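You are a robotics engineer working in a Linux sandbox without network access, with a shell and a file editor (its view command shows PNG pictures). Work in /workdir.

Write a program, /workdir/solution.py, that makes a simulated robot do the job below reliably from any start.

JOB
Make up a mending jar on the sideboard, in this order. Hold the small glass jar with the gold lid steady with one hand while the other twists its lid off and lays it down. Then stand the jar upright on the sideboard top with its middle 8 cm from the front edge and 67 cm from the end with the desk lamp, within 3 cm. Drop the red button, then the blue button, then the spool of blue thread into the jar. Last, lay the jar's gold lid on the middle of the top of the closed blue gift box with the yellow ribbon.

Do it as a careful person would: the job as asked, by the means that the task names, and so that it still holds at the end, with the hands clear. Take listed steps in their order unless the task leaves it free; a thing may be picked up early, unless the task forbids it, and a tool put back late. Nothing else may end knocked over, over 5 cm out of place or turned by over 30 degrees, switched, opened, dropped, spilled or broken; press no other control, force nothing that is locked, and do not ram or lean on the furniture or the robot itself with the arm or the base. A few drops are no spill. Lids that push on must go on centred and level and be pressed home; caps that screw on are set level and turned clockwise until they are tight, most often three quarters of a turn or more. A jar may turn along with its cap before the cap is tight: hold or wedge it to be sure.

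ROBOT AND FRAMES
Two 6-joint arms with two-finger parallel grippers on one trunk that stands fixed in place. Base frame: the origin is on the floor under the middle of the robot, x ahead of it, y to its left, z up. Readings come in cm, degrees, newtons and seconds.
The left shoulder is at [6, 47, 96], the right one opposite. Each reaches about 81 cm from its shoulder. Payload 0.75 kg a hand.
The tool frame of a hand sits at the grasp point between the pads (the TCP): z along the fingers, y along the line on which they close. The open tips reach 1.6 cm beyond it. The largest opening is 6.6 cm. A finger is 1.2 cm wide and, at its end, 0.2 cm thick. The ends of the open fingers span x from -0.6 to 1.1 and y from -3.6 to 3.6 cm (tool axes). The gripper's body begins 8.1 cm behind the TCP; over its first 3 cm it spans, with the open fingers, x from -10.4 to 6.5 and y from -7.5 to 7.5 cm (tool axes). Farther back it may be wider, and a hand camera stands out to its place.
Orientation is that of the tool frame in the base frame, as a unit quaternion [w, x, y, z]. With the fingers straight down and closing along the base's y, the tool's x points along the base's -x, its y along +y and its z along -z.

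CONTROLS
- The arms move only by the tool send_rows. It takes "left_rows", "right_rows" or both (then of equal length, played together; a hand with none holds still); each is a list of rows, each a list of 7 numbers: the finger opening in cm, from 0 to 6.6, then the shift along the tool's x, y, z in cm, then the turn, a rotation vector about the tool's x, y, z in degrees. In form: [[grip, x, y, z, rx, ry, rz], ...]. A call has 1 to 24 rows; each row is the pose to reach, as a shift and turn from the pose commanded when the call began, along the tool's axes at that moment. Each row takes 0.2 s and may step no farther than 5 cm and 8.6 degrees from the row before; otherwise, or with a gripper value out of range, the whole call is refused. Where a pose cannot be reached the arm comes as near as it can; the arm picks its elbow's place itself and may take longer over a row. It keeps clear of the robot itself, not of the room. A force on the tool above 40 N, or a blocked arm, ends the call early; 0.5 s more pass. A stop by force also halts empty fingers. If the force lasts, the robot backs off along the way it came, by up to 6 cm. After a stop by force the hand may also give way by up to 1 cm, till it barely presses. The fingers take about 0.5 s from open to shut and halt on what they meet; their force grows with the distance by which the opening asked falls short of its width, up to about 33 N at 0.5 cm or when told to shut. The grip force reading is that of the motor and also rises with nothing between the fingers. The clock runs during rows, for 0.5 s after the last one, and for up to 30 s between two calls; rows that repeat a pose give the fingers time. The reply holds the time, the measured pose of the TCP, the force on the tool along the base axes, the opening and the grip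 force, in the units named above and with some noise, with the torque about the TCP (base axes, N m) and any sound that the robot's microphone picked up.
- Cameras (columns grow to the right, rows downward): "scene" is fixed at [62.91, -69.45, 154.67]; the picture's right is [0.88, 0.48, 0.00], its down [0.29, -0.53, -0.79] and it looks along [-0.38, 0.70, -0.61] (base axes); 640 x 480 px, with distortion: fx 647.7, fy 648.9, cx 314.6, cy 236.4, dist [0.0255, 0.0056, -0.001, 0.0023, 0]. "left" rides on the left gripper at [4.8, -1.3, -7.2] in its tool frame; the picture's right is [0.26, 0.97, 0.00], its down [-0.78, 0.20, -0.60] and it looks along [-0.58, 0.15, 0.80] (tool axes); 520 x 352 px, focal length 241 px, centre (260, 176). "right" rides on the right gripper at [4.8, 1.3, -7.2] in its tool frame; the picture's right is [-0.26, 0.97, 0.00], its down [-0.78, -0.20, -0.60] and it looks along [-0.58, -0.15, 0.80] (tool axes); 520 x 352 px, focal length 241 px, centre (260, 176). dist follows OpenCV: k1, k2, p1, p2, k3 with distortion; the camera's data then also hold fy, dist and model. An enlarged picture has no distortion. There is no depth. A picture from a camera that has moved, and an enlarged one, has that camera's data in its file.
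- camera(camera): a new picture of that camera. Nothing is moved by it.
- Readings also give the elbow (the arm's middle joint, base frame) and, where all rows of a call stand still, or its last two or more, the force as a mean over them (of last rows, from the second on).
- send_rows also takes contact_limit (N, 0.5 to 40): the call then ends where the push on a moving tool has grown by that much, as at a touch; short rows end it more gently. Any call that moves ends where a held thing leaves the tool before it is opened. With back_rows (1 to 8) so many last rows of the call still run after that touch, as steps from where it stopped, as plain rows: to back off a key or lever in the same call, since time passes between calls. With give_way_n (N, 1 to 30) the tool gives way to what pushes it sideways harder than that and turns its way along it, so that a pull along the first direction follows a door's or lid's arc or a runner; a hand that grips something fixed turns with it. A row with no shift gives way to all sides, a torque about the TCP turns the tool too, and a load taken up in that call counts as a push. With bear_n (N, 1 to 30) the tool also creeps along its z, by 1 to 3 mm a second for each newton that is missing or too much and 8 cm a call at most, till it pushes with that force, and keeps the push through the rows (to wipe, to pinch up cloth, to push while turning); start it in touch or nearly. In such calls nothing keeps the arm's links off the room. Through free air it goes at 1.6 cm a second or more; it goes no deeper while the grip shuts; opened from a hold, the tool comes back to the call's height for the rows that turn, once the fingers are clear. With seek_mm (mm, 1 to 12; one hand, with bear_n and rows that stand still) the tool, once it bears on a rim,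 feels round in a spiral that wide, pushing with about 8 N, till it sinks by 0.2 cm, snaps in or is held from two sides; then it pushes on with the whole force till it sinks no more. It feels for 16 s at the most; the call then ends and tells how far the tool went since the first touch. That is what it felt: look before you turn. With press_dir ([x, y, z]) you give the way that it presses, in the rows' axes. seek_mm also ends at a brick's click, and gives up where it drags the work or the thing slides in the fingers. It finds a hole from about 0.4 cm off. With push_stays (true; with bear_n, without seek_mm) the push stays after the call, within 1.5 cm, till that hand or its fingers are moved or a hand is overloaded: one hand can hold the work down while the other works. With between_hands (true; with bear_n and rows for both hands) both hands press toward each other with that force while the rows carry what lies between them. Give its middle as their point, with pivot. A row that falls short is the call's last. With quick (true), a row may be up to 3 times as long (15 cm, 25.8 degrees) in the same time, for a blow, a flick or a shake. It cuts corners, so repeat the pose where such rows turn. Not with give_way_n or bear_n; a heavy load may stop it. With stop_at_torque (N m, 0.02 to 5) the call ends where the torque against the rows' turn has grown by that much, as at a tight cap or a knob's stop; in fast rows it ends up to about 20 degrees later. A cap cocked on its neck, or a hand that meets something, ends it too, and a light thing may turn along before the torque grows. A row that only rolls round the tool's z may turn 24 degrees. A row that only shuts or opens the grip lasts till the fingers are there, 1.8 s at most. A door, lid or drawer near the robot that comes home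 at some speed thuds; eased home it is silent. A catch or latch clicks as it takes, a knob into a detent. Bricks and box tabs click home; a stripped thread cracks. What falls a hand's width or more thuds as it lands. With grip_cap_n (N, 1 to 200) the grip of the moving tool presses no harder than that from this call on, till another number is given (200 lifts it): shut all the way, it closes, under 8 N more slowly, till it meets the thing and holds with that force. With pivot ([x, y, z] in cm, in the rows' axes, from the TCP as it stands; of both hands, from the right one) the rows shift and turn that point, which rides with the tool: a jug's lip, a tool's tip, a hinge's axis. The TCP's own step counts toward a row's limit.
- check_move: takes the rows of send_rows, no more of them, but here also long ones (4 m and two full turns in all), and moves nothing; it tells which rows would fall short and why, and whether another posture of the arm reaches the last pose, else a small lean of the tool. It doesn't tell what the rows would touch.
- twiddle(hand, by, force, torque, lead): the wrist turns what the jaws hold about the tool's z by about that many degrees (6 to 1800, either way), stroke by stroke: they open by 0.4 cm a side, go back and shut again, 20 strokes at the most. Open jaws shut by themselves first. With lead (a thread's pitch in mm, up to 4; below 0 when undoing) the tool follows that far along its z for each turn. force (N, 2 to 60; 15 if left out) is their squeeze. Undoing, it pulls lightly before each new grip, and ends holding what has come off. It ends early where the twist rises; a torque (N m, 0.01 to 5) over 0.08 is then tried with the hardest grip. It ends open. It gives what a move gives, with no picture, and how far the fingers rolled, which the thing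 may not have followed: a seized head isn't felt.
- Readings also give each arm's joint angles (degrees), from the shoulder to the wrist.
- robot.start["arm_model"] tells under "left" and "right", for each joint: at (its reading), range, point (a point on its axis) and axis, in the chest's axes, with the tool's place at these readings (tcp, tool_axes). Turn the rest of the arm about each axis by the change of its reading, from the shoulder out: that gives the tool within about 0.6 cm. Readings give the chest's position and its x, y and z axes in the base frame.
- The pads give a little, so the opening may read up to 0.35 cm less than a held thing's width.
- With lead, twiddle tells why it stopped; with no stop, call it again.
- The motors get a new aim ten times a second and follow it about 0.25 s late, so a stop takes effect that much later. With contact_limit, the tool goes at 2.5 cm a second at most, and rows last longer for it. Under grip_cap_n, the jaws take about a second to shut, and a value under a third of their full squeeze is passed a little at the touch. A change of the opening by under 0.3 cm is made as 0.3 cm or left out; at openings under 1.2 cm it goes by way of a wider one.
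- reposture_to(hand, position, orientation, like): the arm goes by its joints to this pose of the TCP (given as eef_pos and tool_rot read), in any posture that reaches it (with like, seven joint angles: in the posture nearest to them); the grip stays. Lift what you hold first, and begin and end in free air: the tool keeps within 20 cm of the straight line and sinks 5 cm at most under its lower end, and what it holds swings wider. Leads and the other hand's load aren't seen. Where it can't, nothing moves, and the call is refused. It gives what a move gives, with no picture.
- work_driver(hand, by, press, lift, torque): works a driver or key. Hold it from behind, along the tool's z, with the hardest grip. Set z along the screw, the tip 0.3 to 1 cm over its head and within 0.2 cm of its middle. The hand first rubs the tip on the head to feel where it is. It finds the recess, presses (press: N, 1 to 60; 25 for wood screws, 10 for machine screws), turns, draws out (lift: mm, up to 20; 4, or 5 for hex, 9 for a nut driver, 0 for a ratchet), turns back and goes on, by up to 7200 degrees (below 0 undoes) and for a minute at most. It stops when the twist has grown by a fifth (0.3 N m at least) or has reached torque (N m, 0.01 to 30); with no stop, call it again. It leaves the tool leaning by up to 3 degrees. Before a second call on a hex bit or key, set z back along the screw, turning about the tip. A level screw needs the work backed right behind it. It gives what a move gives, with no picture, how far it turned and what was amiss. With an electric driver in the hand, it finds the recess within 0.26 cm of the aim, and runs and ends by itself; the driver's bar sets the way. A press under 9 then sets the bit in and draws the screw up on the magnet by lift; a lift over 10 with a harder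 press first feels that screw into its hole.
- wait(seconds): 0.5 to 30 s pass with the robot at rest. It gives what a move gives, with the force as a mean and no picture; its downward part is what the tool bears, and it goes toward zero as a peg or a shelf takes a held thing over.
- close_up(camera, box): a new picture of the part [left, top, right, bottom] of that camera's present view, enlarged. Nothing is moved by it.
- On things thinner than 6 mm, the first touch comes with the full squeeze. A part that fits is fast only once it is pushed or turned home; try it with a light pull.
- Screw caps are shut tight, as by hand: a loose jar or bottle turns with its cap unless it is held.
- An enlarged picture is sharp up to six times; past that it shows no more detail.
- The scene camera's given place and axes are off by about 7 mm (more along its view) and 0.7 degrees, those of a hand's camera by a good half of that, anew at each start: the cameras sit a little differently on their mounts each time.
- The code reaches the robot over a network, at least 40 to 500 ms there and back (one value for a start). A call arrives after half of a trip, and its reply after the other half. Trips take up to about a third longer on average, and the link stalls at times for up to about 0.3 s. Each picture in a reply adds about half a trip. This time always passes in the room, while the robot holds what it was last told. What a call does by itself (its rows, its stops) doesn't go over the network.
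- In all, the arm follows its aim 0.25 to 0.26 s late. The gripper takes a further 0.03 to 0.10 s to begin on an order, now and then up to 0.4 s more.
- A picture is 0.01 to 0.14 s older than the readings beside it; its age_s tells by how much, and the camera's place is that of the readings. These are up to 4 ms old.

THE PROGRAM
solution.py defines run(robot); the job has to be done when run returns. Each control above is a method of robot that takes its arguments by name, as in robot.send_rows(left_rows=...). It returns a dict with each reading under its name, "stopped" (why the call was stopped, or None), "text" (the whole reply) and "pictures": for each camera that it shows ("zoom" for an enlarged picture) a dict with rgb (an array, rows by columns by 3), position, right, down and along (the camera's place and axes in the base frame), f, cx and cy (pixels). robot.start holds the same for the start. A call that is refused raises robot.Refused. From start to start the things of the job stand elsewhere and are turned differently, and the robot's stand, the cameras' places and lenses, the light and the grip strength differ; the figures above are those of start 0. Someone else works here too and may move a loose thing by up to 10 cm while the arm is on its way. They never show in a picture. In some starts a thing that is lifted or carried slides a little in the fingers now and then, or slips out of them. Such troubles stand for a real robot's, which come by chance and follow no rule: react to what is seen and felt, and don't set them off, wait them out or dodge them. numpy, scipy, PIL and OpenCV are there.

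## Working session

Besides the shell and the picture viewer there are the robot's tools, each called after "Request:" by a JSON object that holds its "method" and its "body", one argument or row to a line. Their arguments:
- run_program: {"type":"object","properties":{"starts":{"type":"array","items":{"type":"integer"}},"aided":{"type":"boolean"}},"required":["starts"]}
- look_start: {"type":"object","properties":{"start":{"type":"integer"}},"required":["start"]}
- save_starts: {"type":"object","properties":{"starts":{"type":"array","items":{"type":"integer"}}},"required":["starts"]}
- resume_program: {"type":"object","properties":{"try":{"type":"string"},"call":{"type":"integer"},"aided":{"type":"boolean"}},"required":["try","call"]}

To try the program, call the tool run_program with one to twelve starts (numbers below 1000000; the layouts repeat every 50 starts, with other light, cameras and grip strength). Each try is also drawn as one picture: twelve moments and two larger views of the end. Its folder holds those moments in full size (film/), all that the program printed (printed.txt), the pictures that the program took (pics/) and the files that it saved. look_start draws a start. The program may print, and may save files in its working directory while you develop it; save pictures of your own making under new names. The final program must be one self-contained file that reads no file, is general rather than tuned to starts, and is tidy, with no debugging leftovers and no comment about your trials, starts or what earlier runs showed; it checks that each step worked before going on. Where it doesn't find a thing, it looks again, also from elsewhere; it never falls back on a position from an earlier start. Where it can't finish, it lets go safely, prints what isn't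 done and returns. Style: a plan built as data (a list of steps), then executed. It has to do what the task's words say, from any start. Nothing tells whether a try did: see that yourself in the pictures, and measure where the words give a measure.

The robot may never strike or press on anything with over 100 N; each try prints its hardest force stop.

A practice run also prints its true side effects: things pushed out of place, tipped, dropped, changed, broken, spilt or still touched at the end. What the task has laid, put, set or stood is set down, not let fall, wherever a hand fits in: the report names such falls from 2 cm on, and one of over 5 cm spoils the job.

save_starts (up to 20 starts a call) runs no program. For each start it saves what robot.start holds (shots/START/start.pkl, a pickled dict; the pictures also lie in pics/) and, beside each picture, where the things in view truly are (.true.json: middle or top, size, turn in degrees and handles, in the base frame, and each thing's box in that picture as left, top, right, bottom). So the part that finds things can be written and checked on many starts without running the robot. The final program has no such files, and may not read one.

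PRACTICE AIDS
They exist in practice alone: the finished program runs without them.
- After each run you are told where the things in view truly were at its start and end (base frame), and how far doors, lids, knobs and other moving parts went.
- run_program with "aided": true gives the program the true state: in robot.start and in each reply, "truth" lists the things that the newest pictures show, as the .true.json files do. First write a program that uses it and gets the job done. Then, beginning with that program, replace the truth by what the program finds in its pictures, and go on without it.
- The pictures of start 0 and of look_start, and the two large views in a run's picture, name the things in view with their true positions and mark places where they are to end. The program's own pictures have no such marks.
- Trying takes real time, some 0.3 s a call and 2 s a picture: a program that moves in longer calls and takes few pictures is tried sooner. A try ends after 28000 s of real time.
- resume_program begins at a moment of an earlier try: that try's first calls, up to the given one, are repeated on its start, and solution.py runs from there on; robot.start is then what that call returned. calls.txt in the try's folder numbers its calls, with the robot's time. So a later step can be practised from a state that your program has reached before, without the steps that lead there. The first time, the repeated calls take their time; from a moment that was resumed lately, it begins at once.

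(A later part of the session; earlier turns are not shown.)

```bash
cd /workdir; sed -n 480,1020p solution.py
```

```text
        self.errors = [(self.mount, (0.5, 0.5, 0.9, 0.5, 0.5, 0.5))]


class View:
    """A picture without distortion, and where it was taken from. `owner` carries the camera."""

    def __init__(self, picture, owner):
        self.owner, self.stated = owner, camera_pose(picture)
        self.rgb, self.focal = picture["rgb"], picture["f"]
        self.centre = np.array([picture["cx"], picture["cy"]])
        if "dist" in picture:
            x, y = self.centre - 0.5
            lens, plain = (np.array([[self.focal, 0, x], [0, f, y], [0, 0, 1]])
                           for f in (picture["fy"], self.focal))
            self.rgb = cv2.undistort(self.rgb, lens, np.array(picture["dist"]), None, plain)
        self.on_hand = isinstance(owner, Arm)
        if self.on_hand:
            fine = owner.solve(self.stated @ inverse(owner.tool_to_camera))
            self.joints, self.width = owner.joints if fine is None else fine, owner.width

    @property
    def tool(self):
        return self.owner.forward(self.joints + self.owner.offsets)

    @property
    def pose(self):
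        return self.tool @ self.owner.camera if self.on_hand else self.stated @ nudge(self.owner.mount)

    def project(self, points, camera=None):
        local = carry(inverse(self.pose if camera is None else camera), points)
        return local[..., :2] / np.maximum(local[..., 2:], 0.3) * self.focal + self.centre

    def scale(self, point):
        """Pixels to the centimetre at a point."""
        return self.focal / norm(self.pose[:3, 3] - point)

    @cached_property
    def smooth(self):
        return cv2.GaussianBlur((self.rgb * self.owner.gains / 255).astype(np.float32), (0, 0), 0.7)

    @cached_property
    def colours(self):
        """For each colour of the job, how much each pixel is of it, from 0 to 1."""
        hue, vivid, bright = cv2.split(cv2.cvtColor(self.smooth, cv2.COLOR_RGB2HSV))
        hue = (hue + 60) % 360 - 60

        def band(low, high):
            return ramp(hue, low, 4) * (1 - ramp(hue, high, 4))

        wood = band(0, 33) * ramp(vivid, 0.19, 0.08) * (1 - ramp(vivid, 0.58, 0.08))
        usual = np.median(bright[wood > 0.9]) if np.sum(wood > 0.9) > 500 else 0.35
        found = {
            "wood": wood * ramp(bright, 0.1, 0.06),
            "red": band(-15, 13) * ramp(vivid, 0.53, 0.1) * ramp(bright, 0.2, 0.1),
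            "blue": band(200, 227) * ramp(vivid, 0.35, 0.12) * ramp(bright, 0.1, 0.08),
            "stain": band(227, 300) * ramp(vivid, 0.12, 0.1),
            "gold": band(34, 55) * ramp(vivid, 0.46, 0.1) * ramp(bright, 0.22, 0.1),
            "goldish": band(34, 58) * ramp(vivid, 0.33, 0.3) * ramp(bright, 0.12, 0.08),
            "white": (1 - ramp(vivid, 0.27, 0.1)) * ramp(bright, min(1.4 * usual, 0.7), 0.12),
        }
        pale_red = band(-8, 12) * ramp(vivid, 0.33, 0.1) * ramp(bright, 0.1, 0.06)  # in glare or shade
        found["reddish"] = np.maximum(found["red"], pale_red)
        found["blue or white"] = np.maximum(found["blue"], found["white"])
        found["no wood"] = 1 - found["wood"]
        warm = ramp(self.smooth[..., 0] / (self.smooth[..., 1] + 1e-3), 1.2, 0.06)
        found["bare"] = np.maximum(found["wood"] * warm, found["stain"])
        found["blue or gold"] = np.maximum(found["blue"], found["gold"])
        found["gold or glare"] = np.maximum(found["gold"], ramp(bright, 0.85, 0.1))
        found["no gold"] = 1 - found["gold"]
        return found

    def clear(self, hiders=()):
        """1 where neither the hand's own fingers nor the convex `hiders` cover the picture."""
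        covers = [self.project(corners) for corners in hiders]
        if self.on_hand:
            covers += [self.project(finger(self.width, side, 0.07), self.owner.camera)
                       for side in (-1, 1)]
        mask = self.rgb.any(axis=2).astype(np.float32)
        for pixels in covers:
            cv2.fillConvexPoly(mask, cv2.convexHull(np.clip(pixels, -2e4, 2e4).astype(np.int32)), 0)
        return mask


def balance(views):
    """Take out a camera's colour cast, by what it shows of the robot's dark fingers or base plate."""
    if views[0].on_hand:
        usual, greys = FINGER_TINT, [view.rgb[view.clear() == 0] for view in views]
    else:
        plate = views[0].project(grid(np.arange(-10.0, 16), np.arange(-40.0, 40), PLATE_Z))
        usual, greys = PLATE_TINT, [sample(view.rgb, plate).reshape(-1, 3) for view in views]
    tint = np.concatenate(greys).sum(0) + usual
    views[0].owner.gains = np.clip(usual * tint[1] / tint, 0.85, 1.15)


def find_edges(image, member, pixels, normals, reach):
    """Along each normal, the place within `reach` pixels where `member` ends, and how clearly."""
    steps = np.arange(-reach - 4, reach + 4.1, 0.5)
    rays = pixels[:, None] + normals[:, None] * steps[:, None]
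    belongs, values = sample(member, rays), sample(image, rays).reshape(*rays.shape[:2], -1)
    drop = belongs[:, :-8] - belongs[:, 8:]
    slope = norm(values[:, 5:-3] - values[:, 3:-5])
    rows = np.arange(len(pixels))[:, None]
    best = np.argmax((drop * slope)[:, 4:-4], 1)[:, None] + 4
    window = best + np.arange(-4, 5)
    weights = slope[rows, window] ** 3 + 1e-12
    offsets = np.sum(weights * steps[window + 4], 1) / weights.sum(1)
    return pixels + normals * offsets[:, None], drop[rows, best][:, 0]


def find_mount(views):
    """Find where a hand's camera truly sits, from the open fingers' edges in its pictures.

    Returns a function that gives the edges' misfit in pixels.
    """
    view, arm = views[0], views[0].owner
    light = np.mean([np.log(each.smooth[..., 0] + 0.03) for each in views], axis=0)
    points, normals = [], []
    for side in (-1, 1):
        corners = finger(view.width, side)[:8]
        pixels = view.project(corners, arm.camera)
        for one, other, last, count in ((3, 7, 0.8, 14), (0, 2, 0.9, 8), (0, 4, 0.8, 14)):
            shares = np.linspace(0.1, last, count)[:, None]
            points.append(corners[one] + shares * (corners[other] - corners[one]))
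            normal = (pixels[other] - pixels[one])[::-1] * [1, -1]
            normal *= np.sign(normal @ (pixels[one] - pixels.mean(0))) / norm(normal)
            normals.append(np.tile(normal, (count, 1)))
    points, normals = np.concatenate(points), np.concatenate(normals)
    inside = np.ones_like(light)

    def in_picture(pixels, margin):
        return sample(inside, pixels + margin * normals) * sample(inside, pixels - margin * normals) > 0.99

    blurred = cv2.GaussianBlur(light, (0, 0), 2)
    for step, count, margin in ((0.15, 10, 6), (0.05, 3, 3)):
        shifts = step * (np.indices([2 * count + 1] * 3).reshape(3, -1).T - count)
        pixels = view.project(carry(inverse(arm.camera), points) - shifts[:, None], np.eye(4))
        contrast = sample(blurred, pixels + margin * normals) - sample(blurred, pixels - margin * normals)
        score = np.sum(np.clip(contrast, -0.4, 0.4) * in_picture(pixels, margin), axis=1)
        arm.mount[:3] += shifts[score.argmax()]

    def misfit():
        return np.sum((view.project(points, arm.camera) - found) * normals, axis=1)[good]

    for reach in (5, 3):
        pixels = view.project(points, arm.camera)
        found, drop = find_edges(light, -light, pixels, normals, reach)
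        good = (drop > 0.2) & in_picture(pixels, reach + 5)
        adjust(arm.errors[1:], misfit, 1.0)
    return misfit


# ---------------------------------------------------------------- finding things

@dataclass
class Shape:
    """What a thing looks like, in a frame at the middle of its foot."""
    colour: str
    parts: list  # the corners of its convex parts
    marks: list  # (colour, points that show it)
    radius: float
    height: float
    low: float = 0.0  # where the part that shows begins

    @property
    def middle(self):
        return UP * (self.low + self.height) / 2


def button_shape(colour, face):
    return Shape(colour, [disc(BUTTON_R, 0, BUTTON_H, 0.1)], [(face, ring(1.0, BUTTON_H, 10))],
                 BUTTON_R, BUTTON_H)


def lid_shape(low, high):
    marks = [("gold", ring(2.3, high - 0.2, 16)), ("gold or glare", ring(1.0, high - 0.5, 6))]
    return Shape("goldish", [disc(LID_R, low, high, 0.1)], marks, LID_R, high, low)


SHAPES = {
    "red button": button_shape("reddish", "red"),
    "blue button": button_shape("blue", "blue"),
    "spool": Shape("blue or white",
                   [disc(SPOOL_R, 0, 0.4), disc(1.22, 0.3, SPOOL_H - 0.3),
                    disc(SPOOL_R, SPOOL_H - 0.4, SPOOL_H)],
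                   [("white", ring(0.9, SPOOL_H, 10)), ("blue", ring(0.5, 1.0, 6))], SPOOL_R, SPOOL_H),
    "lid": lid_shape(0, LID_H),
    "closed jar": lid_shape(COLLAR_Z, CLOSED_JAR_H),
    "jar": Shape("goldish", [disc(COLLAR_R, COLLAR_Z, COLLAR_Z + 0.3, 0.1)],
                 [("gold", ring(2.37, COLLAR_Z + 0.2, 24)), ("no gold", ring(1.0, COLLAR_Z, 6))],
                 COLLAR_R, COLLAR_Z + 0.3, COLLAR_Z),
    "gift box": Shape("blue",
                      [block((-GIFT_BODY, -GIFT_BODY, 0), (GIFT_BODY, GIFT_BODY, 7.2), 0.1),
                       block((-GIFT_HALF, -GIFT_HALF, 7.1), (GIFT_HALF, GIFT_HALF, GIFT_H), 0.2)],
                      [("blue or gold", np.r_[ring(6.3, GIFT_H, 16), ring(6.0, 0.7, 16)]),
                       ("blue", ring(5.5, GIFT_H, 8)[1::2]), ("gold", ring(0.3, BOW_H - 1, 4))],
                      GIFT_HALF * 1.42, GIFT_H),
    "cash box": Shape("no wood", [block((-8.3, -12.35, 0), (8.3, 12.35, 8.25), 0.85)], [], 15.0, 8.25),
}
NOT_AROUND = {"reddish": "red", "blue": "blue or white", "goldish": "gold"}  # things of these colours


def likeness(view, shape, places, axes, hiders):
    """How much the picture looks as if the thing stood at each of these places, up to 1."""
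    camera, clear = view.pose, view.clear(hiders)
    colour, points = shape.marks[0]
    near = cv2.dilate(view.colours[colour] * clear, np.ones((9, 9)))
    hints = sample(near, view.project(places[:, None] + points[::4] @ axes.T, camera)).mean(1)
    likely = np.flatnonzero(hints > 0.4)
    inside = np.ones(len(likely))
    for colour, points in shape.marks:
        pixels = view.project(places[likely, None] + points @ axes.T, camera)
        seen = np.maximum(sample(clear, pixels).mean(1), 0.7)
        inside = np.minimum(inside, sample(view.colours[colour] * clear, pixels).mean(1) / seen)
    middle = places[likely] + axes @ shape.middle
    sight = middle - camera[:3, 3]
    sight /= norm(sight)[:, None]
    across = np.cross(sight, axes @ [1e-3, 0, 1])
    tall = shape.radius * np.abs(sight @ axes[:, 2]) + (shape.height - shape.low) / 2 * norm(across) + 0.55
    wide = shape.radius + 0.45
    across /= norm(across)[:, None]
    halo = ring(1, 0, 16)
    around = (middle[:, None] + wide * halo[:, :1] * across[:, None]
              + (tall[:, None] * np.cross(sight, across))[:, None] * halo[:, 1:2])
    spill = view.colours[NOT_AROUND.get(shape.colour, shape.colour)] * clear
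    score = np.zeros(len(places))
    score[likely] = inside - sample(spill, view.project(around, camera)).mean(1)
    return np.maximum(score, 0)


def search(views, shape, middle, reach, hiders=(), axes=np.eye(3)):
    """The place within `reach` of `middle`, at its height, that looks most like the thing.

    Also returns the sum of its likeness in the views.
    """
    steps = np.arange(-reach, reach, max(0.3, shape.radius / 12))
    places = grid(middle[0] + steps, middle[1] + steps, middle[2]).reshape(-1, 3)
    score = sum(likeness(view, shape, places, axes, hiders) for view in views)
    best = places[score.argmax()]
    peak = (score >= 0.92 * score.max()) & (norm(places - best) < shape.radius)
    return places[peak].mean(0), score.max()


@dataclass
class Outline:
    """Points on a thing's outline: in its own frame, as found in a view, and the normals there."""
    view: View
    points: np.ndarray
    pixels: np.ndarray
    normals: np.ndarray
    share: float  # of the whole outline

    def misfit(self, pose, camera=None):
        pixels = self.view.project(carry(pose, self.points), camera)
        return np.sum((pixels - self.pixels) * self.normals, axis=1)

    def support(self, pose):
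        """The share of the whole outline that bears a pose out."""
        return self.share * np.sum(np.abs(self.misfit(pose)) < 1.5) / max(len(self.points), 1)


def silhouette(view, parts, pose):
    """Evenly spread points on the joint outline of convex parts, their pixels and outward normals."""
    camera = view.pose
    corners = [np.clip(view.project(carry(pose, part), camera), -2e4, 2e4) for part in parts]
    orders = [cv2.convexHull(pixels.astype(np.float32), returnPoints=False)[:, 0] for pixels in corners]
    hulls = [pixels[order].astype(np.float32) for pixels, order in zip(corners, orders)]
    found = []
    for part, order, hull in zip(parts, orders, hulls):
        edges = np.roll(hull, -1, axis=0) - hull
        ends = np.r_[0, np.cumsum(norm(edges))]
        count = int(np.clip(ends[-1] / 3, 12, 60))
        at = (np.arange(count) + 0.5) * ends[-1] / count
        points = np.column_stack([np.interp(at, ends, part[np.r_[order, order[0]], k]) for k in range(3)])
        edge = edges[np.searchsorted(ends, at) - 1]
        pixels = view.project(carry(pose, points), camera)
        free = [all(other is hull or cv2.pointPolygonTest(other, pixel, False) < 0 for other in hulls)
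                for pixel in pixels]
        found.append(np.c_[points, pixels, edge[:, ::-1] * [1, -1] / (norm(edge)[:, None] + 1e-9)][free])
    return np.split(np.concatenate(found), [3, 5], axis=1)


def trace(view, shape, pose, reach, hiders=()):
    """The thing's outline in a view, looked for within `reach` cm of where `pose` puts it."""
    points, pixels, normals = silhouette(view, shape.parts, pose)
    reach = round(float(np.clip(reach * view.scale(pose[:3, 3]), 2, 40)))
    found, drop = find_edges(view.smooth, view.colours[shape.colour], pixels, normals, reach)
    clear = view.clear(hiders)
    good = (drop > 0.5) & (sample(clear, found + 3 * normals) * sample(clear, found) > 0.99)
    return Outline(view, points[good], found[good], normals[good], good.mean())


def fit(views, shape, pose, leeway, reach=0.6, hiders=(), frame=None):
    """The pose that fits the thing's outline best, and the share of the outline that bears it out.

    `leeway` is how far `pose` may be off along and about each axis of the base, or of `frame`.
    """
    change = np.zeros(6)
    cameras = [view.pose for view in views]

    def misfits():
        now = moved(pose, change, frame)
        return [outline.misfit(now, camera) for outline, camera in zip(outlines, cameras)]

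    for narrowing in (1, 0.5, 0.25, 0.1):
        outlines = [trace(view, shape, moved(pose, change, frame), reach * narrowing, hiders)
                    for view in views]
        adjust([(change, leeway)], lambda: np.concatenate(misfits()), 0.8 + 4 * narrowing)
    pose = moved(pose, change, frame)
    return pose, max(outline.support(pose) for outline in outlines)


# ---------------------------------------------------------------- keeping clear

@dataclass
class Solid:
    """A box, or a cylinder about z, between two corners given in a frame."""
    frame: np.ndarray
    low: tuple
    high: tuple
    round: bool = False

    def distance(self, points):
        low, high = np.array(self.low), np.array(self.high)
        local = np.abs(carry(inverse(self.frame), points) - (low + high) / 2)
        half = (high - low) / 2
        if self.round:
            beyond = np.stack([norm(local[..., :2]) - half[0], local[..., 2] - half[2]], axis=-1)
        else:
            beyond = local - half
        return norm(np.maximum(beyond, 0)) + np.minimum(beyond.max(-1), 0)

    def skin(self, spacing):
        """Points spread over its faces."""
        if self.round:
            heights = np.linspace(self.low[2], self.high[2], int(self.high[2] / spacing) + 2)
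            return carry(self.frame, np.concatenate([ring(self.high[0], z, 12) for z in heights]))
        axes = [np.linspace(a, b, int((b - a) / spacing) + 2) for a, b in zip(self.low, self.high)]
        points = np.stack(np.meshgrid(*axes), axis=-1).reshape(-1, 3)
        return carry(self.frame, points[np.any((points == self.low) | (points == self.high), axis=1)])


CYLINDERS = {"red button": (BUTTON_R, BUTTON_H), "blue button": (BUTTON_R, BUTTON_H),
             "spool": (SPOOL_R, SPOOL_H), "lid": (LID_R, LID_H), "jar": (JAR_R, JAR_H),
             "closed jar": (JAR_R, CLOSED_JAR_H)}
BOW = (-0.8, -4.7, GIFT_H), (0.8, 4.7, BOW_H)
BOXES = {
    "gift box": [((-GIFT_BODY, -GIFT_BODY, 0), (GIFT_BODY, GIFT_BODY, 7.1)), BOW,
                 ((-GIFT_HALF, -GIFT_HALF, 7.1), (GIFT_HALF, GIFT_HALF, GIFT_H))],
    "cash box": [((-8.2, -12.2, 0), (8.2, 12.2, 8.2)), ((-0.8, -5.5, 8.2), (0.8, 5.5, 9.4)),
                 ((-12.0, -0.3, 2.6), (-8.2, 0.3, 4.7)), ((-8.9, -3.2, 5.4), (-8.2, 3.2, 6.8))],
    "till": [((-16.5, -17, 0), (16.5, 17, 15)), ((-2, -17, 15), (16.5, 17, 21))],
    "corner": [((0, -22, 0), (42, 0, 50)), ((42, -140, -80), (60, 0, 100))],  # lamp and wall
}
LAMP_SHADE = (2.4, -18.5, 31), (16.4, -4.5, 45)  # from the corner
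ROBOT_PLATE = Solid(np.eye(4), (-30, -65, 70), (20, 65, PLATE_Z))


def solids_of(name, pose):
    if name in CYLINDERS:
        radius, height = CYLINDERS[name]
        return [Solid(pose, (-radius, -radius, 0), (radius, radius, height), round=True)]
    return [Solid(pose, low, high) for low, high in BOXES[name]]


def body_solids(arm, pose):
    """A gripper's rail, wrist and two cameras."""
    return [Solid(pose, (-2.7, -7.5, -10.7), (2.2, 7.5, -8.1)),
            Solid(pose, (-2.5, -2.5, -23), (2.5, 2.5, -10.7)),
            Solid(pose @ arm.tool_to_camera, (-0.8, -0.8, -1.6), (0.8, 0.8, 0)),
            Solid(pose @ pose_of((-8.45, 0, -10.5), about_y(25)), (-2.3, -2.5, -2.6), (2.3, 2.5, 0))]


def finger_slices(opening):
    """The corners of cuts through both fingers, from the tips back."""
    slices = []
    for side in (-1, 1):
        sections = finger(opening, side).reshape(-1, 4, 3)
        slices.append([one + share * (other - one) for one, other in zip(sections, sections[1:])
                       for share in (0, 0.2, 0.45, 0.7)])
    return np.array(slices)


def hand_solids(arm):
    """A hand where it is now."""
    cuts = finger_slices(arm.width)
    pieces = [side[k:k + 3].reshape(-1, 3) for side in cuts for k in range(0, len(side) - 1, 2)]
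    return body_solids(arm, arm.pose) + [Solid(arm.pose, each.min(0), each.max(0)) for each in pieces]


def load_solids(arm, pose):
    """What a hand at a pose holds."""
    return solids_of(arm.holds, pose @ arm.held_at) if arm.holds else []


def hand_points(arm, *openings):
    """Points spread over a hand with its fingers at these openings, in tool axes."""
    cuts = np.concatenate([finger_slices(opening) for opening in openings])
    return np.concatenate([cuts.reshape(-1, 3), cuts[:, :, 1::2].mean(2).reshape(-1, 3)]
                          + [solid.skin(1.8) for solid in body_solids(arm, np.eye(4))])


def clearance(poses, points, solids):
    """For each tool pose, how far the points stay from the solids, and the hand from the top."""
    poses = np.array(poses)
    placed = points @ poses[:, :3, :3].transpose(0, 2, 1) + poses[:, None, :3, 3]
    least = np.minimum(placed[:, points[:, 2] < -3.5, 2].min(1) - TOP_Z, 5.0)
    for solid in solids:
        near = solid.distance(poses[:, :3, 3] - 9 * poses[:, :3, 2]) < 21
        if near.any():
            least[near] = np.minimum(least[near], solid.distance(placed[near]).min(1))
    return least


# ---------------------------------------------------------------- the survey

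# Where each hand looks in the survey: the spot from the gift box, and its heading, lean and roll.
SURVEY = {
    "left": [((-8, 30), 45, 25, 0), ((10, -3), -40, 10, 60), ((6, -6), 0, 5, -35),
             ((-6, -10), 40, 25, 0), ((-2, -16), -30, 15, 30), ((-8, -22), 0, 25, 0)],
    "right": [((-6, -22), -40, 20, 0), ((-4, -8), 0, 30, 0), ((-8, -12), 30, 25, 35),
              ((2, -12), -15, 30, -35), ((-8, -20), 0, 5, 0)],
}
SURVEY_HEIGHT = 108.0
MAP_STEP = 0.25
LANDMARKS = {"gift box": TOP_Z, "closed jar": TOP_Z + BOW_H, "red button": TOP_Z, "spool": TOP_Z}


def roughly_calibrate(views, things):
    """Correct the arms and cameras so that the things' middles agree in all views."""
    changes = {name: np.zeros(6) for name in things}
    for reach, tolerance in ((9, 4), (3, 1)):
        sightings = []
        for view in views:
            for name, pose in things.items():
                shape = SHAPES[name]
                place, score = search([view], shape, pose[:3, 3] + changes[name][:3], reach)
                if score > 0.6:
                    sightings.append((view, name, view.project(place + shape.middle)))

        def misfits():
            cameras = {view: view.pose for view in views}
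            return np.ravel([view.project(things[name][:3, 3] + changes[name][:3]
                                          + SHAPES[name].middle, cameras[view]) - pixel
                             for view, name, pixel in sightings]) / 3

        owners = list(dict.fromkeys(view.owner for view in views))
        adjust([owner.errors[0] for owner in owners]
               + [(change, (3, 3, 0, 0, 0, 0)) for change in changes.values()], misfits, tolerance)
    return {name: moved(pose, changes[name]) for name, pose in things.items()}


def finely_calibrate(views, things, finger_misfits):
    """Correct the arms and cameras so that the things' outlines agree in all views."""
    changes = {name: np.zeros(6) for name in things}
    unknowns = [(change, (2, 2, 0.3 * (name == "closed jar"), 0, 0, 10 * (name == "gift box")))
                for name, change in changes.items()]
    for owner in dict.fromkeys(view.owner for view in views):
        unknowns += owner.errors

    def misfits():
        cameras = {view: view.pose for view in views}
        poses = {name: moved(pose, changes[name]) for name, pose in things.items()}
        return np.concatenate([outline.misfit(poses[name], cameras[outline.view]) / 2
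                               for name, outline in outlines] + [each() for each in finger_misfits])

    for reach, tolerance in ((0.9, 1.5), (0.5, 0.7), (0.3, 0.4)):
        outlines = [(name, trace(view, SHAPES[name], moved(pose, changes[name]), reach))
                    for name, pose in things.items() for view in views]
        outlines = [(name, outline) for name, outline in outlines if outline.share > 0.2]
        adjust(unknowns, misfits, tolerance)
    return {name: moved(pose, changes[name]) for name, pose in things.items()}


def top_view(views, frame, xs, ys, image_of, hiders=()):
    """Each view's image spread out on the sideboard top over a grid; NaN where it is not seen."""
    points = carry(frame, grid(xs, ys, 0))
    layers = []
    for view in views:
        pixels = view.project(points)
        clear = cv2.erode(view.clear(hiders), np.ones((5, 5)), borderValue=0)
        layers.append(np.where(sample(clear, pixels) > 0.99, sample(image_of(view), pixels), np.nan))
    return np.array(layers)


def find_border(views, frame, xs, ys, yaws):
    """The line across a frame's x at which the wooden top begins, and how clear it is.

    The line is given as that frame, turned by one of `yaws` and moved onto the line.
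    """
    step = xs[1] - xs[0]
    inward = round(1.0 / step)
    best = 0.0, frame
    for yaw in yaws:
        turned = frame @ pose_of(axes=about_z(yaw))
        light = top_view(views, turned, xs, ys, lambda view: np.log(view.smooth[..., 1] + 0.03))
        wood = top_view(views, turned, xs, ys, lambda view: view.colours["wood"])
        change = np.minimum(np.abs(np.gradient(light, step, axis=1)), 0.6)
        seen = np.isfinite(change) & (np.roll(wood, -inward, axis=1) > 0.5)
        strength = np.where(seen, change, 0).sum((0, 2)) / (seen.sum((0, 2)) + len(ys))
        strength = np.convolve(strength, np.hanning(inward + 2) / np.hanning(inward + 2).sum(), "same")
        if strength.max() > best[0]:
            best = strength.max(), turned @ pose_of((xs[strength.argmax()], 0, 0))
    return best[1], best[0]


def find_corner(views, inside):
    """The frame at the top's front corner by the lamp: x toward the back, y away from the top."""
    front, clear = find_border(views, pose_of(inside), np.arange(-40, -6, 0.2), np.arange(-40, 40, 2.0),
                               np.arange(-10, 10.1, 1.0))
    front, clear = find_border(views, front, np.arange(-2, 3, 0.1), np.arange(-40, 40, 1.0),
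                               np.arange(-1, 1.1, 0.25))
    end, also = find_border(views, front @ pose_of(axes=about_z(-90)), np.arange(-90, -15, 0.1),
                            np.arange(1, 25, 0.5), [0])
    return end @ pose_of(axes=about_z(90)), min(clear, also)


def bare_map(views, corner, hiders):
    """Places on the top, in the corner's frame, and how surely each has been seen to be bare."""
    xs, ys = np.arange(-2, 44, MAP_STEP), np.arange(-140, 0, MAP_STEP)
    layers = top_view(views, corner, xs, ys, lambda view: view.colours["bare"], hiders)
    barest = np.sort(np.nan_to_num(layers), axis=0)[-3:].sum(0)
    return grid(xs, ys, 0), (barest / np.clip(np.isfinite(layers).sum(0), 1, 3)).astype(np.float32)


def find_footprint(places, bare, depth, width, sides):
    """The middle of a covered patch of that size with bare wood before it and at its `sides`."""
    rows, columns, rim = (round(size / MAP_STEP) for size in (depth, width, 1.5))
    pattern = np.zeros((rows + 2 * rim, columns + 2 * rim), np.float32)
    pattern[rim:-rim, rim:-rim] = -2.0 / (rows * columns)
    pattern[:rim, rim:-rim] = 1.0 / (rim * columns)
    for side in sides:
        pattern[rim:-rim, slice(-rim, None) if side > 0 else slice(rim)] = 1.0 / (rim * rows * len(sides))
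    score = cv2.filter2D(bare, -1, pattern, borderType=cv2.BORDER_CONSTANT) / 2
    score[places[..., 0] + depth / 2 > TOP_DEPTH] = 0
    return places[np.unravel_index(score.argmax(), score.shape)], score.max()


# ---------------------------------------------------------------- what the robot knows and can do

class Workplace:
    """The robot, and what it has seen of the sideboard."""
```

```bash
cd /workdir; sed -n 1020,1540p solution.py
```

```text
    """The robot, and what it has seen of the sideboard."""

    def __init__(self, robot):
        self.robot = robot
        self.left, self.right = Arm(robot, "left", self.lose), Arm(robot, "right", self.lose)
        self.left.other, self.right.other = self.right, self.left
        self.scene = FixedCamera()
        self.things = {}  # by name, the pose of the middle of its foot
        self.astray = {}  # by name, where a thing was when it got lost
        self.places = self.bare = None  # the map of the top

    @property
    def arms(self):
        return self.left, self.right

    def lose(self, name, place):
        self.things.pop(name, None)
        self.astray[name] = place

    def look(self, owner):
        name = "scene" if owner is self.scene else owner.side
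        if owner is not self.scene:
            owner.rest()
        return View(self.robot.camera(camera=name)["pictures"][name], owner)

    def standing(self, but=None):
        """The solids of all that stands about, but for one thing."""
        if "corner" not in self.things:
            return [ROBOT_PLATE, Solid(np.eye(4), (22, -90, 0), (90, 90, TOP_Z + 22))]
        return [ROBOT_PLATE] + [solid for name, pose in self.things.items() if name != but
                                for solid in solids_of(name, pose)]

    def ways(self, arm, target):
        """Ways to a pose, as lists of joint angles, from the most direct to the highest."""
        start, end = arm.true_joints, arm.posture(target)
        if end is None:
            return

        def across(first, last):
            pose = arm.forward(last)
            straight = arm.line(first, pose, 2.0)
            if straight and np.abs(np.diff([first] + straight + [last], axis=0)).max() < 9:
                if gap(arm.forward(first), pose)[0] < 40:
                    yield straight
            yield arm.arc(first, last)

        yield from across(start, end)
        low = min(arm.pose[2, 3], target[2, 3])
        detours = product((0, 6, 12), (0, 9, 18), (0, 1.5, 3, 5, 8, 12, 17, 23, 30), (0, 20))
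        for back, short, rise, slant in sorted(detours, key=sum)[1:]:
            upward = turn([-arm.sign * slant, 0, 0]) @ UP / np.cos(np.radians(slant))  # toward the middle
            high = [arm.drawn_in(shifted(pose, upward * max(min(low + rise, 118) - pose[2, 3], 0)), 57.5)
                    for pose in (backed(arm.pose, back), backed(target, short))]
            up, down = arm.line(start, high[0], 2.0), arm.line(end, high[1], 2.0)
            if up and down:
                yield from (up + way + down[-2::-1] + [end] for way in across(up[-1], down[-1]))

    def room_along(self, arm, poses):
        """How much room the arm, the hand and its load have at each of these poses."""
        points = np.concatenate([hand_points(arm, max(arm.width, arm.grip))]
                                + [solid.skin(1.8) for solid in load_solids(arm, np.eye(4))])
        solids = self.standing() + hand_solids(arm.other) + load_solids(arm.other, arm.other.pose)
        lowest = np.min([carry(pose, points)[:, 2] for pose in poses], axis=1)
        headroom = [arm.headroom(arm.solve(pose)) + 0.8 for pose in poses]
        return np.min([clearance(poses, points, solids), lowest - TOP_Z, headroom], axis=0)

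    def lift(self, arm, start):
        """Raise a hand a little from a pose: straight up, unless there is more room on a slant."""
        ways = np.concatenate([[2 * UP], *(ring(aside, 2, 12) for aside in (0.7, 1.6, 3, 4.5))])
        ways = np.array([way for way in ways if arm.posture(shifted(start, way), 2) is not None] or [0 * UP])
        shares = np.array([0.25, 0.5, 0.75, 1])
        rooms = self.room_along(arm, [shifted(start, share * way) for way in ways for share in shares])
        lack = np.maximum(1.5 * shares - rooms.reshape(-1, len(shares)), 0)
        best = np.argmin(np.sum(lack**2, axis=1) + 0.03 * norm(ways))
        arm.settle(shifted(start, ways[best]), 0.7, within=0.5)

    def travel(self, arm, target):
        """Take a hand through free air to a pose."""
        options = []
        for way in self.ways(arm, target):
            poses = [arm.pose] + [arm.forward(joints) for joints in way]
            room = self.room_along(arm, poses)
            along = np.r_[0, np.cumsum([np.dot(gap(*pair), (1, 0.2)) for pair in zip(poses, poses[1:])])]
            wanted = np.minimum(room[0] + 0.1 * along, room[-1] + 0.1 * (along[-1] - along))
            spare = np.min(room - np.minimum(wanted, 1.8 if arm.holds else 2.5))
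            apart = [min(arm.from_bumps(pose), 6) for pose in poses]
            spare -= 0.4 * (min(apart[0], apart[-1]) - min(apart))
            if room.min() > min(room[0], room[-1], 0.8) - 0.3:
                options.append((spare, way))
                if spare > -0.3:
                    break
        if not options:
            self.lift(arm, arm.pose)
            raise Trouble(f"the {arm.side} hand finds no free way")
        spare, way = max(options, key=lambda option: option[0])
        arm.follow(way)

    def park(self, arm):
        heading = 55 * arm.sign
        home = pose_of(arm.shoulder + about_z(heading) @ [18, 0, 18], pointing(heading, 0))
        if gap(arm.pose, home)[0] > 4:
            self.travel(arm, home)

    def view_of(self, arm, spot, swing, lean, roll, height=SURVEY_HEIGHT):
        """Take a hand's camera to where it sees a spot clear of the fingers, and look."""
        axes = pointing(arm.heading_to(spot) + swing, lean, roll)
        camera = pose_of(axes=axes) @ arm.camera
        sight = camera[:3, :3] @ [0, -0.33, 1]
        position = spot + sight * (height + camera[2, 3] - spot[2]) / sight[2] - camera[:3, 3]
        pose = arm.drawn_in(pose_of(position, axes))
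        if arm.strain(pose) == np.inf:
            raise Trouble(f"the {arm.side} hand cannot get to where it is to look from")
        self.travel(arm, pose)
        return self.look(arm)

    def hiders(self, name):
        """The corners of things that could be taken for this one, or are held before it."""
        alike = ("gift box", "spool") if name == "blue button" else ()
        poses = {other: self.things[other] for other in alike if other in self.things}
        for arm in self.arms:
            if arm.holds not in (None, name):
                poses[arm.holds] = arm.pose @ arm.held_at
        return [carry(pose, np.concatenate(SHAPES[other].parts)) for other, pose in poses.items()]

    def map_known_things(self):
        """Count the top as bare under what is known, so that the map shows only unknown things."""
        places = carry(self.things["corner"], self.places + 0.2 * UP)
        for name in set(self.things) - {"corner"}:
            self.bare[solids_of(name, self.things[name])[0].distance(places) < 1] = 1

    def look_round(self):
        """Pictures of the sideboard from many sides, and about where the gift box stands."""
        views = [View(self.robot.start["pictures"][name], owner)
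                 for name, owner in (("left", self.left), ("right", self.right), ("scene", self.scene))]
        for arm in self.arms:
            out = (arm.pose[:3, 3] - arm.shoulder) * [1, 1, 0]
            arm.move(shifted(arm.pose, out * (16 / norm(out) - 1) + UP), 3)
            self.park(arm)
        views.append(self.look(self.scene))
        balance(views[2:])
        ahead = np.array([45.0, 0.0, TOP_Z])
        place, score = search(views[2:], SHAPES["gift box"], ahead, 45)
        middle = place if score > 0.5 else ahead
        for arm in self.arms:
            for spot, *posture in SURVEY[arm.side]:
                views.append(self.view_of(arm, middle + (*spot, 0), *posture))
            balance([view for view in views if view.owner is arm])
            self.park(arm)
        return views, middle

    def find_things(self, views, middle):
        """Find the things of the job, and from them how far the arms and cameras are off."""
        finger_misfits = [find_mount([view for view in views if view.owner is arm]) for arm in self.arms]
        landmarks = {}
        for name, height in LANDMARKS.items():
            for some in ([view for view in views if not view.on_hand], views):
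                place, score = search(some, SHAPES[name], np.r_[middle[:2], height], 45)
                if score > 0.6:
                    landmarks[name] = pose_of(place)
                    break
        if "gift box" not in landmarks:
            raise Trouble("the gift box is nowhere to be seen")
        self.things, self.astray = roughly_calibrate(views, landmarks), {}
        for name in (*LANDMARKS, "blue button"):
            level = np.r_[middle[:2], LANDMARKS.get(name, TOP_Z)]
            place, score = search(views, SHAPES[name], level, 45, self.hiders(name))
            if score > 1.2:
                self.things[name] = pose_of(place)
            elif name != "gift box":
                self.lose(name, middle)
        self.things = finely_calibrate(views, self.things, finger_misfits)

    def map_top(self, views):
        """Find the top's corner, which parts of the top are bare, and the big things on it."""
        corner, clear = find_corner(views, self.things["gift box"][:3, 3])
        if clear < 0.1:
            raise Trouble("the sideboard's edges are not to be seen")
        hiders = [carry(pose, block(solid.low, solid.high))
                  for name, pose in self.things.items() for solid in solids_of(name, pose)]
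        self.things["corner"] = corner
        for arm in self.arms:
            arm.overhead = [Solid(corner, *LAMP_SHADE, round=True)]
        self.places, self.bare = bare_map(views, corner, hiders)
        self.map_known_things()
        for name, size, sides in (("cash box", (16.2, 24.2), (-1, 1)), ("till", (33, 34), (1,))):
            place, score = find_footprint(self.places, self.bare, *size, sides)
            if score > 0.25:
                self.things[name] = corner @ pose_of(place)
                self.map_known_things()
        if "cash box" in self.things:
            self.things["cash box"], _ = fit(views, SHAPES["cash box"], self.things["cash box"],
                                             (1, 1, 0, 0, 0, 2), 1.5)


# ---------------------------------------------------------------- keeping track of things

BUTTONS = ("red button", "blue button")
SMALL_THINGS = (*BUTTONS, "spool")
SURE, UNSURE = 0.5, 0.25  # shares of an outline that have to be found


def upright(pose):
    return pose[2, 2] > 0.95


def rests(name):
    """The poses in which a thing can come to rest, each with the height of what it rests on."""
    radius, height = CYLINDERS.get(name, (np.inf, 0))
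    poses = [(np.eye(4), TOP_Z + level) for level in (0, CASH_H, GIFT_H, BOW_H)]
    if height > radius or name in BUTTONS:
        lying = pose_of((-SHAPES[name].middle[2], 0, radius), about_y(90))
        poses += [(pose_of(axes=about_z(yaw)) @ lying, level)
                  for yaw in range(0, 360, 15) for level in (TOP_Z, TOP_Z + GIFT_H)]
    return poses


def share_in_sight(view, name, pose):
    """How much of a thing's outline would lie in a picture and clear of the fingers."""
    return sample(view.clear(), silhouette(view, SHAPES[name].parts, pose)[1]).mean()


def right_way_round(views, jar):
    """The pose of a lying closed jar, end for end if the dark gap under its lid is on the other side."""
    band = np.concatenate([ring(LID_R, COLLAR_Z + rise) for rise in (0.3, 0.45)])

    def light(pose):
        total = 0.0
        for view in views:
            camera = carry(inverse(pose), view.pose[:3, 3])
            facing = band[band[:, :2] @ camera[:2] > 0.6 * LID_R * norm(camera[:2])]
            total += sample(view.smooth[..., 0], view.project(carry(pose, facing))).mean()
        return total

    return min(jar, jar @ pose_of(2 * SHAPES["closed jar"].middle, about_y(180)), key=light)


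class Watch(Workplace):
    """Knowing where things are, and finding them again."""

    def holder(self, name):
        return next((arm for arm in self.arms if arm.holds == name), None)

    @property
    def free_arms(self):
        return [arm for arm in self.arms if not arm.holds]

    def where(self, name):
        """The pose of a thing, held or not; one that got lost is looked for first."""
        arm = self.holder(name)
        if arm:
            return arm.pose @ arm.held_at
        if name in self.astray:
            self.hunt(name)
        return self.things[name]

    def refit(self, views, name, pose):
        """A thing's pose fitted to its outline from a pose close by, and how well it fits."""
        rise = 0.4 if self.holder(name) else 0.2 * (pose[2, 3] > TOP_Z + BOW_H - 1)
        swing = 10 * (name == "gift box" or not upright(pose))
        return fit(views, SHAPES[name], pose, (0.6, 0.6, rise, 0, 0, swing), 0.7, self.hiders(name))

    def spot(self, view, name):
        """A thing's pose in a picture, at its known place or wherever it has been moved nearby."""
        known = self.where(name)
        pose, support = self.refit([view], name, known)
        if support < SURE and not self.holder(name):
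            place, score = search([view], SHAPES[name], known[:3, 3], 13, self.hiders(name), known[:3, :3])
            if score > 0.55:
                found = self.refit([view], name, pose_of(place, known[:3, :3]))
                pose, support = found if found[1] > max(support, UNSURE) + 0.1 else (pose, support)
        return pose, support

    def observe(self, view, name):
        """The pose of a thing that has to show in this picture."""
        holder, (pose, support) = self.holder(name), self.spot(view, name)
        if support < UNSURE * np.clip(1.4 * share_in_sight(view, name, pose), 0.5, 1):
            if not holder:
                self.lose(name, pose[:3, 3])
            raise Trouble(f"the {name} is not where it was")
        if not holder:
            self.things[name] = pose
        elif gap(pose, self.where(name))[0] > 1.2:
            holder.held_at = inverse(holder.pose) @ pose
        return pose

    def notice_moves(self, *views):
        """Take in which things these pictures, or the scene camera, show at new places; returns them."""
        views, moves = (*views, self.look(self.scene)), []
        for name in [name for name in self.things if name in SHAPES and name != "cash box"]:
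            pose, support = max((self.spot(view, name) for view in views), key=lambda each: each[1])
            if support > SURE and gap(pose, self.things[name])[0] > 1.3:
                self.things[name] = pose
                moves.append(name)
        return moves

    def check_grasp(self, view):
        """See how the held thing sits in the fingers; it may have slid or tipped."""
        arm, shape = view.owner, SHAPES[view.owner.holds]
        leeway = (0.5, 0.1, 0.4, 2, 8, 2) if shape.height > 1 else (0.5, 0.1, 0.4, 0, 0, 0)
        sinking = np.arange(0.7, 0.55 * shape.height, 0.7)[:, None] * view.tool[2, :3] * [-1, 0, -1]
        slides = [(0, 0, 0), (0.6, 0, 0), (-0.6, 0, 0), (0, 0, -0.5), *sinking]
        pose, support = fit([view], shape, view.tool @ arm.held_at, leeway, 0.2, frame=view.tool)
        for slid in slides:
            found = fit([view], shape, view.tool @ shifted(arm.held_at, slid), leeway, 0.7, frame=view.tool)
            pose, support = found if found[1] > support + 0.08 else (pose, support)
            if support > SURE:
                break
        if support > UNSURE:
            arm.held_at = inverse(view.tool) @ pose

    def clings(self, view, name):
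        """Whether a thing that was just let go shows at the fingers rather than where it was put."""
        shape, put, held = SHAPES[name], self.things[name], view.tool @ view.owner.held_at
        stayed, came = (fit([view], shape, guess, (0.6, 0.6, 0.4, 0, 0, 0), 0.8) for guess in (put, held))
        pose, support = came if came[1] > stayed[1] + 0.1 else stayed
        return support > SURE and gap(pose, held)[0] < gap(pose, put)[0]

    def glances(self, place):
        """Pictures of a place from one side after another, by the free hands."""
        for arm in sorted(self.free_arms, key=lambda arm: norm(place - arm.shoulder)):
            arm.grip = OPEN
            if not arm.other.holds:
                self.park(arm.other)
            for swing, lean, roll in ((0, 0, 0), (35, 20, 0), (-40, 10, 60)):
                with suppress(Trouble):
                    yield self.view_of(arm, place, arm.sign * swing, lean, arm.sign * roll, TOP_Z + 26)

    def hunt(self, name):
        """Find a thing that has fallen or been moved, whichever way up it is."""
        last = np.r_[self.astray[name][:2], TOP_Z]
        for arm in self.free_arms:
            self.park(arm)
        overview = self.look(self.scene)
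        for aside in (0, -22, 22):
            place, views = last + (0, aside, 0), [overview]
            glances = self.glances(place)
            while more := list(islice(glances, 3)):
                views += more
                pose = self.recognise(views, name, place)
                if pose is not None:
                    self.things[name] = pose
                    del self.astray[name]
                    self.notice_moves(*views[1:])
                    box, support = self.refit(views, "gift box", self.things["gift box"])
                    if support > SURE:  # a fall may have jolted it
                        self.things["gift box"] = box
                    return
        raise Trouble(f"the {name} is nowhere to be seen")

    def recognise(self, views, name, middle):
        """The pose of a thing at rest near a place, on the top or on another thing; None if none shows."""
        shape, hiders, solids = SHAPES[name], self.hiders(name), self.standing()
        if shape.colour == "goldish" and "gift box" in self.things:
            hiders.append(carry(self.things["gift box"], block(*BOW)))
        guesses = []
        for rest, level in rests(name):
            axes, foot = rest[:3, :3], rest[:3, 3]
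            place, score = search(views, shape, np.r_[middle[:2], level] + foot, 24, hiders, axes)
            under = np.r_[(place + axes[:, 2] * shape.height / 2)[:2], level]
            if level == TOP_Z or abs(min(solid.distance(under) for solid in solids)) < 1:
                guesses.append((score, pose_of(place, axes)))

        def rated(pose):
            return [trace(view, shape, pose, 0.1, hiders).support(pose) for view in views], pose

        guesses = [guess for _, guess in sorted(guesses, key=lambda each: -each[0])]
        likely = [guess for rank, guess in enumerate(guesses) if rank < 6 or upright(guess)]
        supports, pose = max((rated(self.refit(views, name, guess)[0]) for guess in likely),
                             key=lambda each: sum(each[0]) + 0.2 * upright(each[1]))
        centre = pose_of(carry(pose, shape.middle))
        leaning = rated(fit(views, shape, pose, (1, 1, 1, 25, 25, 25), 1.0, hiders, centre)[0])
        if sum(leaning[0]) > sum(supports) + 0.3:
            supports, pose = leaning
        if name == "closed jar" and not upright(pose):
            pose = right_way_round(views, pose)
        expected = upright(pose) and norm(pose[:3, 3] - self.astray[name]) < 1.5
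        return pose if max(supports) > SURE and (expected or sum(supports) > 0.9) else None


# ---------------------------------------------------------------- handling things

@dataclass
class Grip:
    """How a thing is taken: between which heights over its foot, and how the hand may stand."""
    low: float
    high: float
    width: float
    openings: tuple
    leans: tuple = tuple(range(-56, 57, 4))

    def poses(self, thing, lean, step):
        """Tool poses all round a thing, `step` degrees apart, with the pads' middle on its axis."""
        axes = pointing(0, lean)
        pad = PAD @ axes.T
        lowest = pad[:, 2].min()
        x, y, _ = pad[pad[:, 2] < lowest + self.high - self.low].mean(0)
        tool = pose_of((-x, -y, self.low - lowest), axes)
        return [spun(thing, heading) @ tool for heading in range(0, 360, step)]


PAD = np.array([(TIP_X + side * (TIP_HALF + 0.28 * depth), 0, TIP_Z - depth)
                for depth in np.linspace(0, 2.2, 23) for side in np.linspace(-1, 1, 9)])
BUTTON_GRIP = Grip(0.0, BUTTON_H, 2 * BUTTON_R, (4.4, 3.6))
GRIPS = {"red button": BUTTON_GRIP, "blue button": BUTTON_GRIP,
         "spool": Grip(2.9, SPOOL_H, 2 * SPOOL_R, (4.4, 3.6)),
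         "lid": Grip(0.3, LID_H, 2 * LID_R, (OPEN, 6.0)),
         "jar": Grip(2.8, 4.2, 2 * JAR_R, (OPEN,)),
         "closed jar": Grip(2.8, 4.2, 2 * JAR_R, (OPEN,))}
STEADYING_GRIP = Grip(1.6, 4.2, 2 * JAR_R, (OPEN,), leans=(-85,))
ENOUGH_ROOM, TIGHT, LEAST_ROOM = 1.6, 0.4, 0.1
AWKWARD = 1.4  # a cost above which an easier way is looked for
FAR_LOOK, NEAR_LOOK = 7.0, 2.5
MOST_SLACK = 0.5
AJAR = 1.2  # an opening that frees a button stuck between the tips
PUSH_OPENING, RUN_UP = 4.0, 1.5  # of the fingers at a push, and how far off they begin


@dataclass
class Stance:
    """A pose of a hand at a thing, and the direction in which the hand comes and goes."""
    arm: Arm
    pose: np.ndarray
    openings: tuple  # of the fingers, open and on the thing
    room: float = 0.0
    cost: float = 0.0
    way_out: np.ndarray = None

    @property
    def merit(self):
        return min(self.room, ENOUGH_ROOM) - 2 * max(TIGHT - self.room, 0) - self.cost

    def out(self, distance):
        return shifted(self.pose, distance * self.way_out)


def room_of(stance):
    return stance.room if stance else -np.inf


def stances_at(arm, options, openings, solids, near=None, least_room=LEAST_ROOM):
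    """Those of the (pose, cost) options that the hand reaches and has room at."""
    tips = finger_slices(openings[0])[:, 0].reshape(-1, 3)
    options = [(pose, cost + arm.strain(pose, near)) for pose, cost in options]
    options = [(pose, cost) for pose, cost in options
               if cost < np.inf and carry(pose, tips)[:, 2].min() > TOP_Z - 0.3]
    rooms = clearance([pose for pose, _ in options], hand_points(arm, *openings), solids) if options else []
    return [Stance(arm, pose, openings, room, cost)
            for (pose, cost), room in zip(options, rooms) if room > least_room]


def best_stance(stances, solids):
    """The best of these stances, given its best way out; None if none has a free one."""
    best = None
    for stance in sorted(stances, key=lambda each: -each.merit)[:150]:
        if best and best.merit >= stance.merit:
            break
        points, back = hand_points(stance.arm, stance.openings[0]), -stance.pose[:3, 2]
        ways = [(0, back), (0.05, UP), (0.02, back + UP), (0.15, back * [2.5, 2.5, 1])]
        sideways = back[2] < 0.3  # such a hand has another one over it when it lets go
        for cost, way in ways[:1] if sideways and stance.arm.holds else ways:
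            option = replace(stance, way_out=way / norm(way), cost=stance.cost + cost)
            poses = [option.out(distance) for distance in (0.7, 1.5, 2.5, 4, 5.5, FAR_LOOK)]
            option.room = min(stance.room, clearance(poses, points, solids).min())
            if (option.room > LEAST_ROOM and (best is None or option.merit > best.merit)
                    and stance.arm.strain(poses[-1]) < np.inf):
                best = option
    return best


def slipperiness(pose):
    """A cost for fingertips that bear on their slick corners rather than on their rubber."""
    return 8 * max(abs(pose[2, 0] - 0.06) - 0.38, 0)


def levelled(arm, goal):
    """The tool pose that has the held thing upright at a goal, turned as it is now."""
    axes = (arm.pose @ arm.held_at)[:3, :3]
    return pose_of(goal[:3, 3], turn(np.degrees(np.cross(axes[:, 2], UP))) @ axes) @ inverse(arm.held_at)


class Hands(Watch):
    """Picking things up and putting them down. Goals are (pose of the thing, cost) pairs."""

    slack = 0.0  # how closely a hand may brush past things where nothing else gets at one

    def obstacles(self, name):
        """What a hand at a thing has to keep clear of; idle hands are got out of the way."""
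        solids = [replace(solid, low=np.add(solid.low, self.slack), high=np.add(solid.high, -self.slack))
                  for solid in self.standing(but=name)]
        for arm in self.arms:
            if arm.holds not in (None, name):
                solids += hand_solids(arm) + load_solids(arm, arm.pose)
        return solids

    def plan_grasp(self, name, goals, arms, start=None, grip=None, foreseen=()):
        """The best stance from which to take a thing and bring it to one of the goals, or None."""
        start, grip = self.where(name) if start is None else start, grip or GRIPS[name]
        there, giver = [*self.obstacles(name), *foreseen], self.holder(name)
        here = there + (hand_solids(giver) if giver else [])
        stances = []
        for arm, lean in product(arms, grip.leans):
            options = [(pose, cost) for goal, cost in goals for pose in grip.poses(goal, lean, 20)]
            ends = stances_at(arm, options, grip.openings[-1:], there)
            if ends:
                end = max(ends, key=lambda each: each.merit)
                onward = ENOUGH_ROOM - end.merit + 0.004 * abs(lean)
                for narrower, opening in enumerate(grip.openings):
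                    options = [(pose, onward + 0.2 * narrower) for pose in grip.poses(start, lean, 5)]
                    stances += stances_at(arm, options, (opening, grip.width), here, arm.posture(end.pose))
        return best_stance(stances, here)

    def plan_release(self, arm, goals, opening):
        """The best stance that has the held thing at one of the goals, or None."""
        solids, tool = self.obstacles(arm.holds), inverse(arm.held_at)
        options = [(spun(goal, yaw) @ tool, cost) for goal, cost in goals for yaw in range(0, 360, 10)]
        return best_stance(stances_at(arm, options, (opening,), solids, arm.true_joints), solids)

    def free_spots(self, name, keep_off, spacing=1.0):
        """Goals on the bare top with room for a thing, away from a point, the best first."""
        places = self.places[::4, ::4].reshape(-1, 3)
        room = cv2.distanceTransform((self.bare > 0.5).astype(np.uint8), cv2.DIST_L2, 5) * MAP_STEP
```

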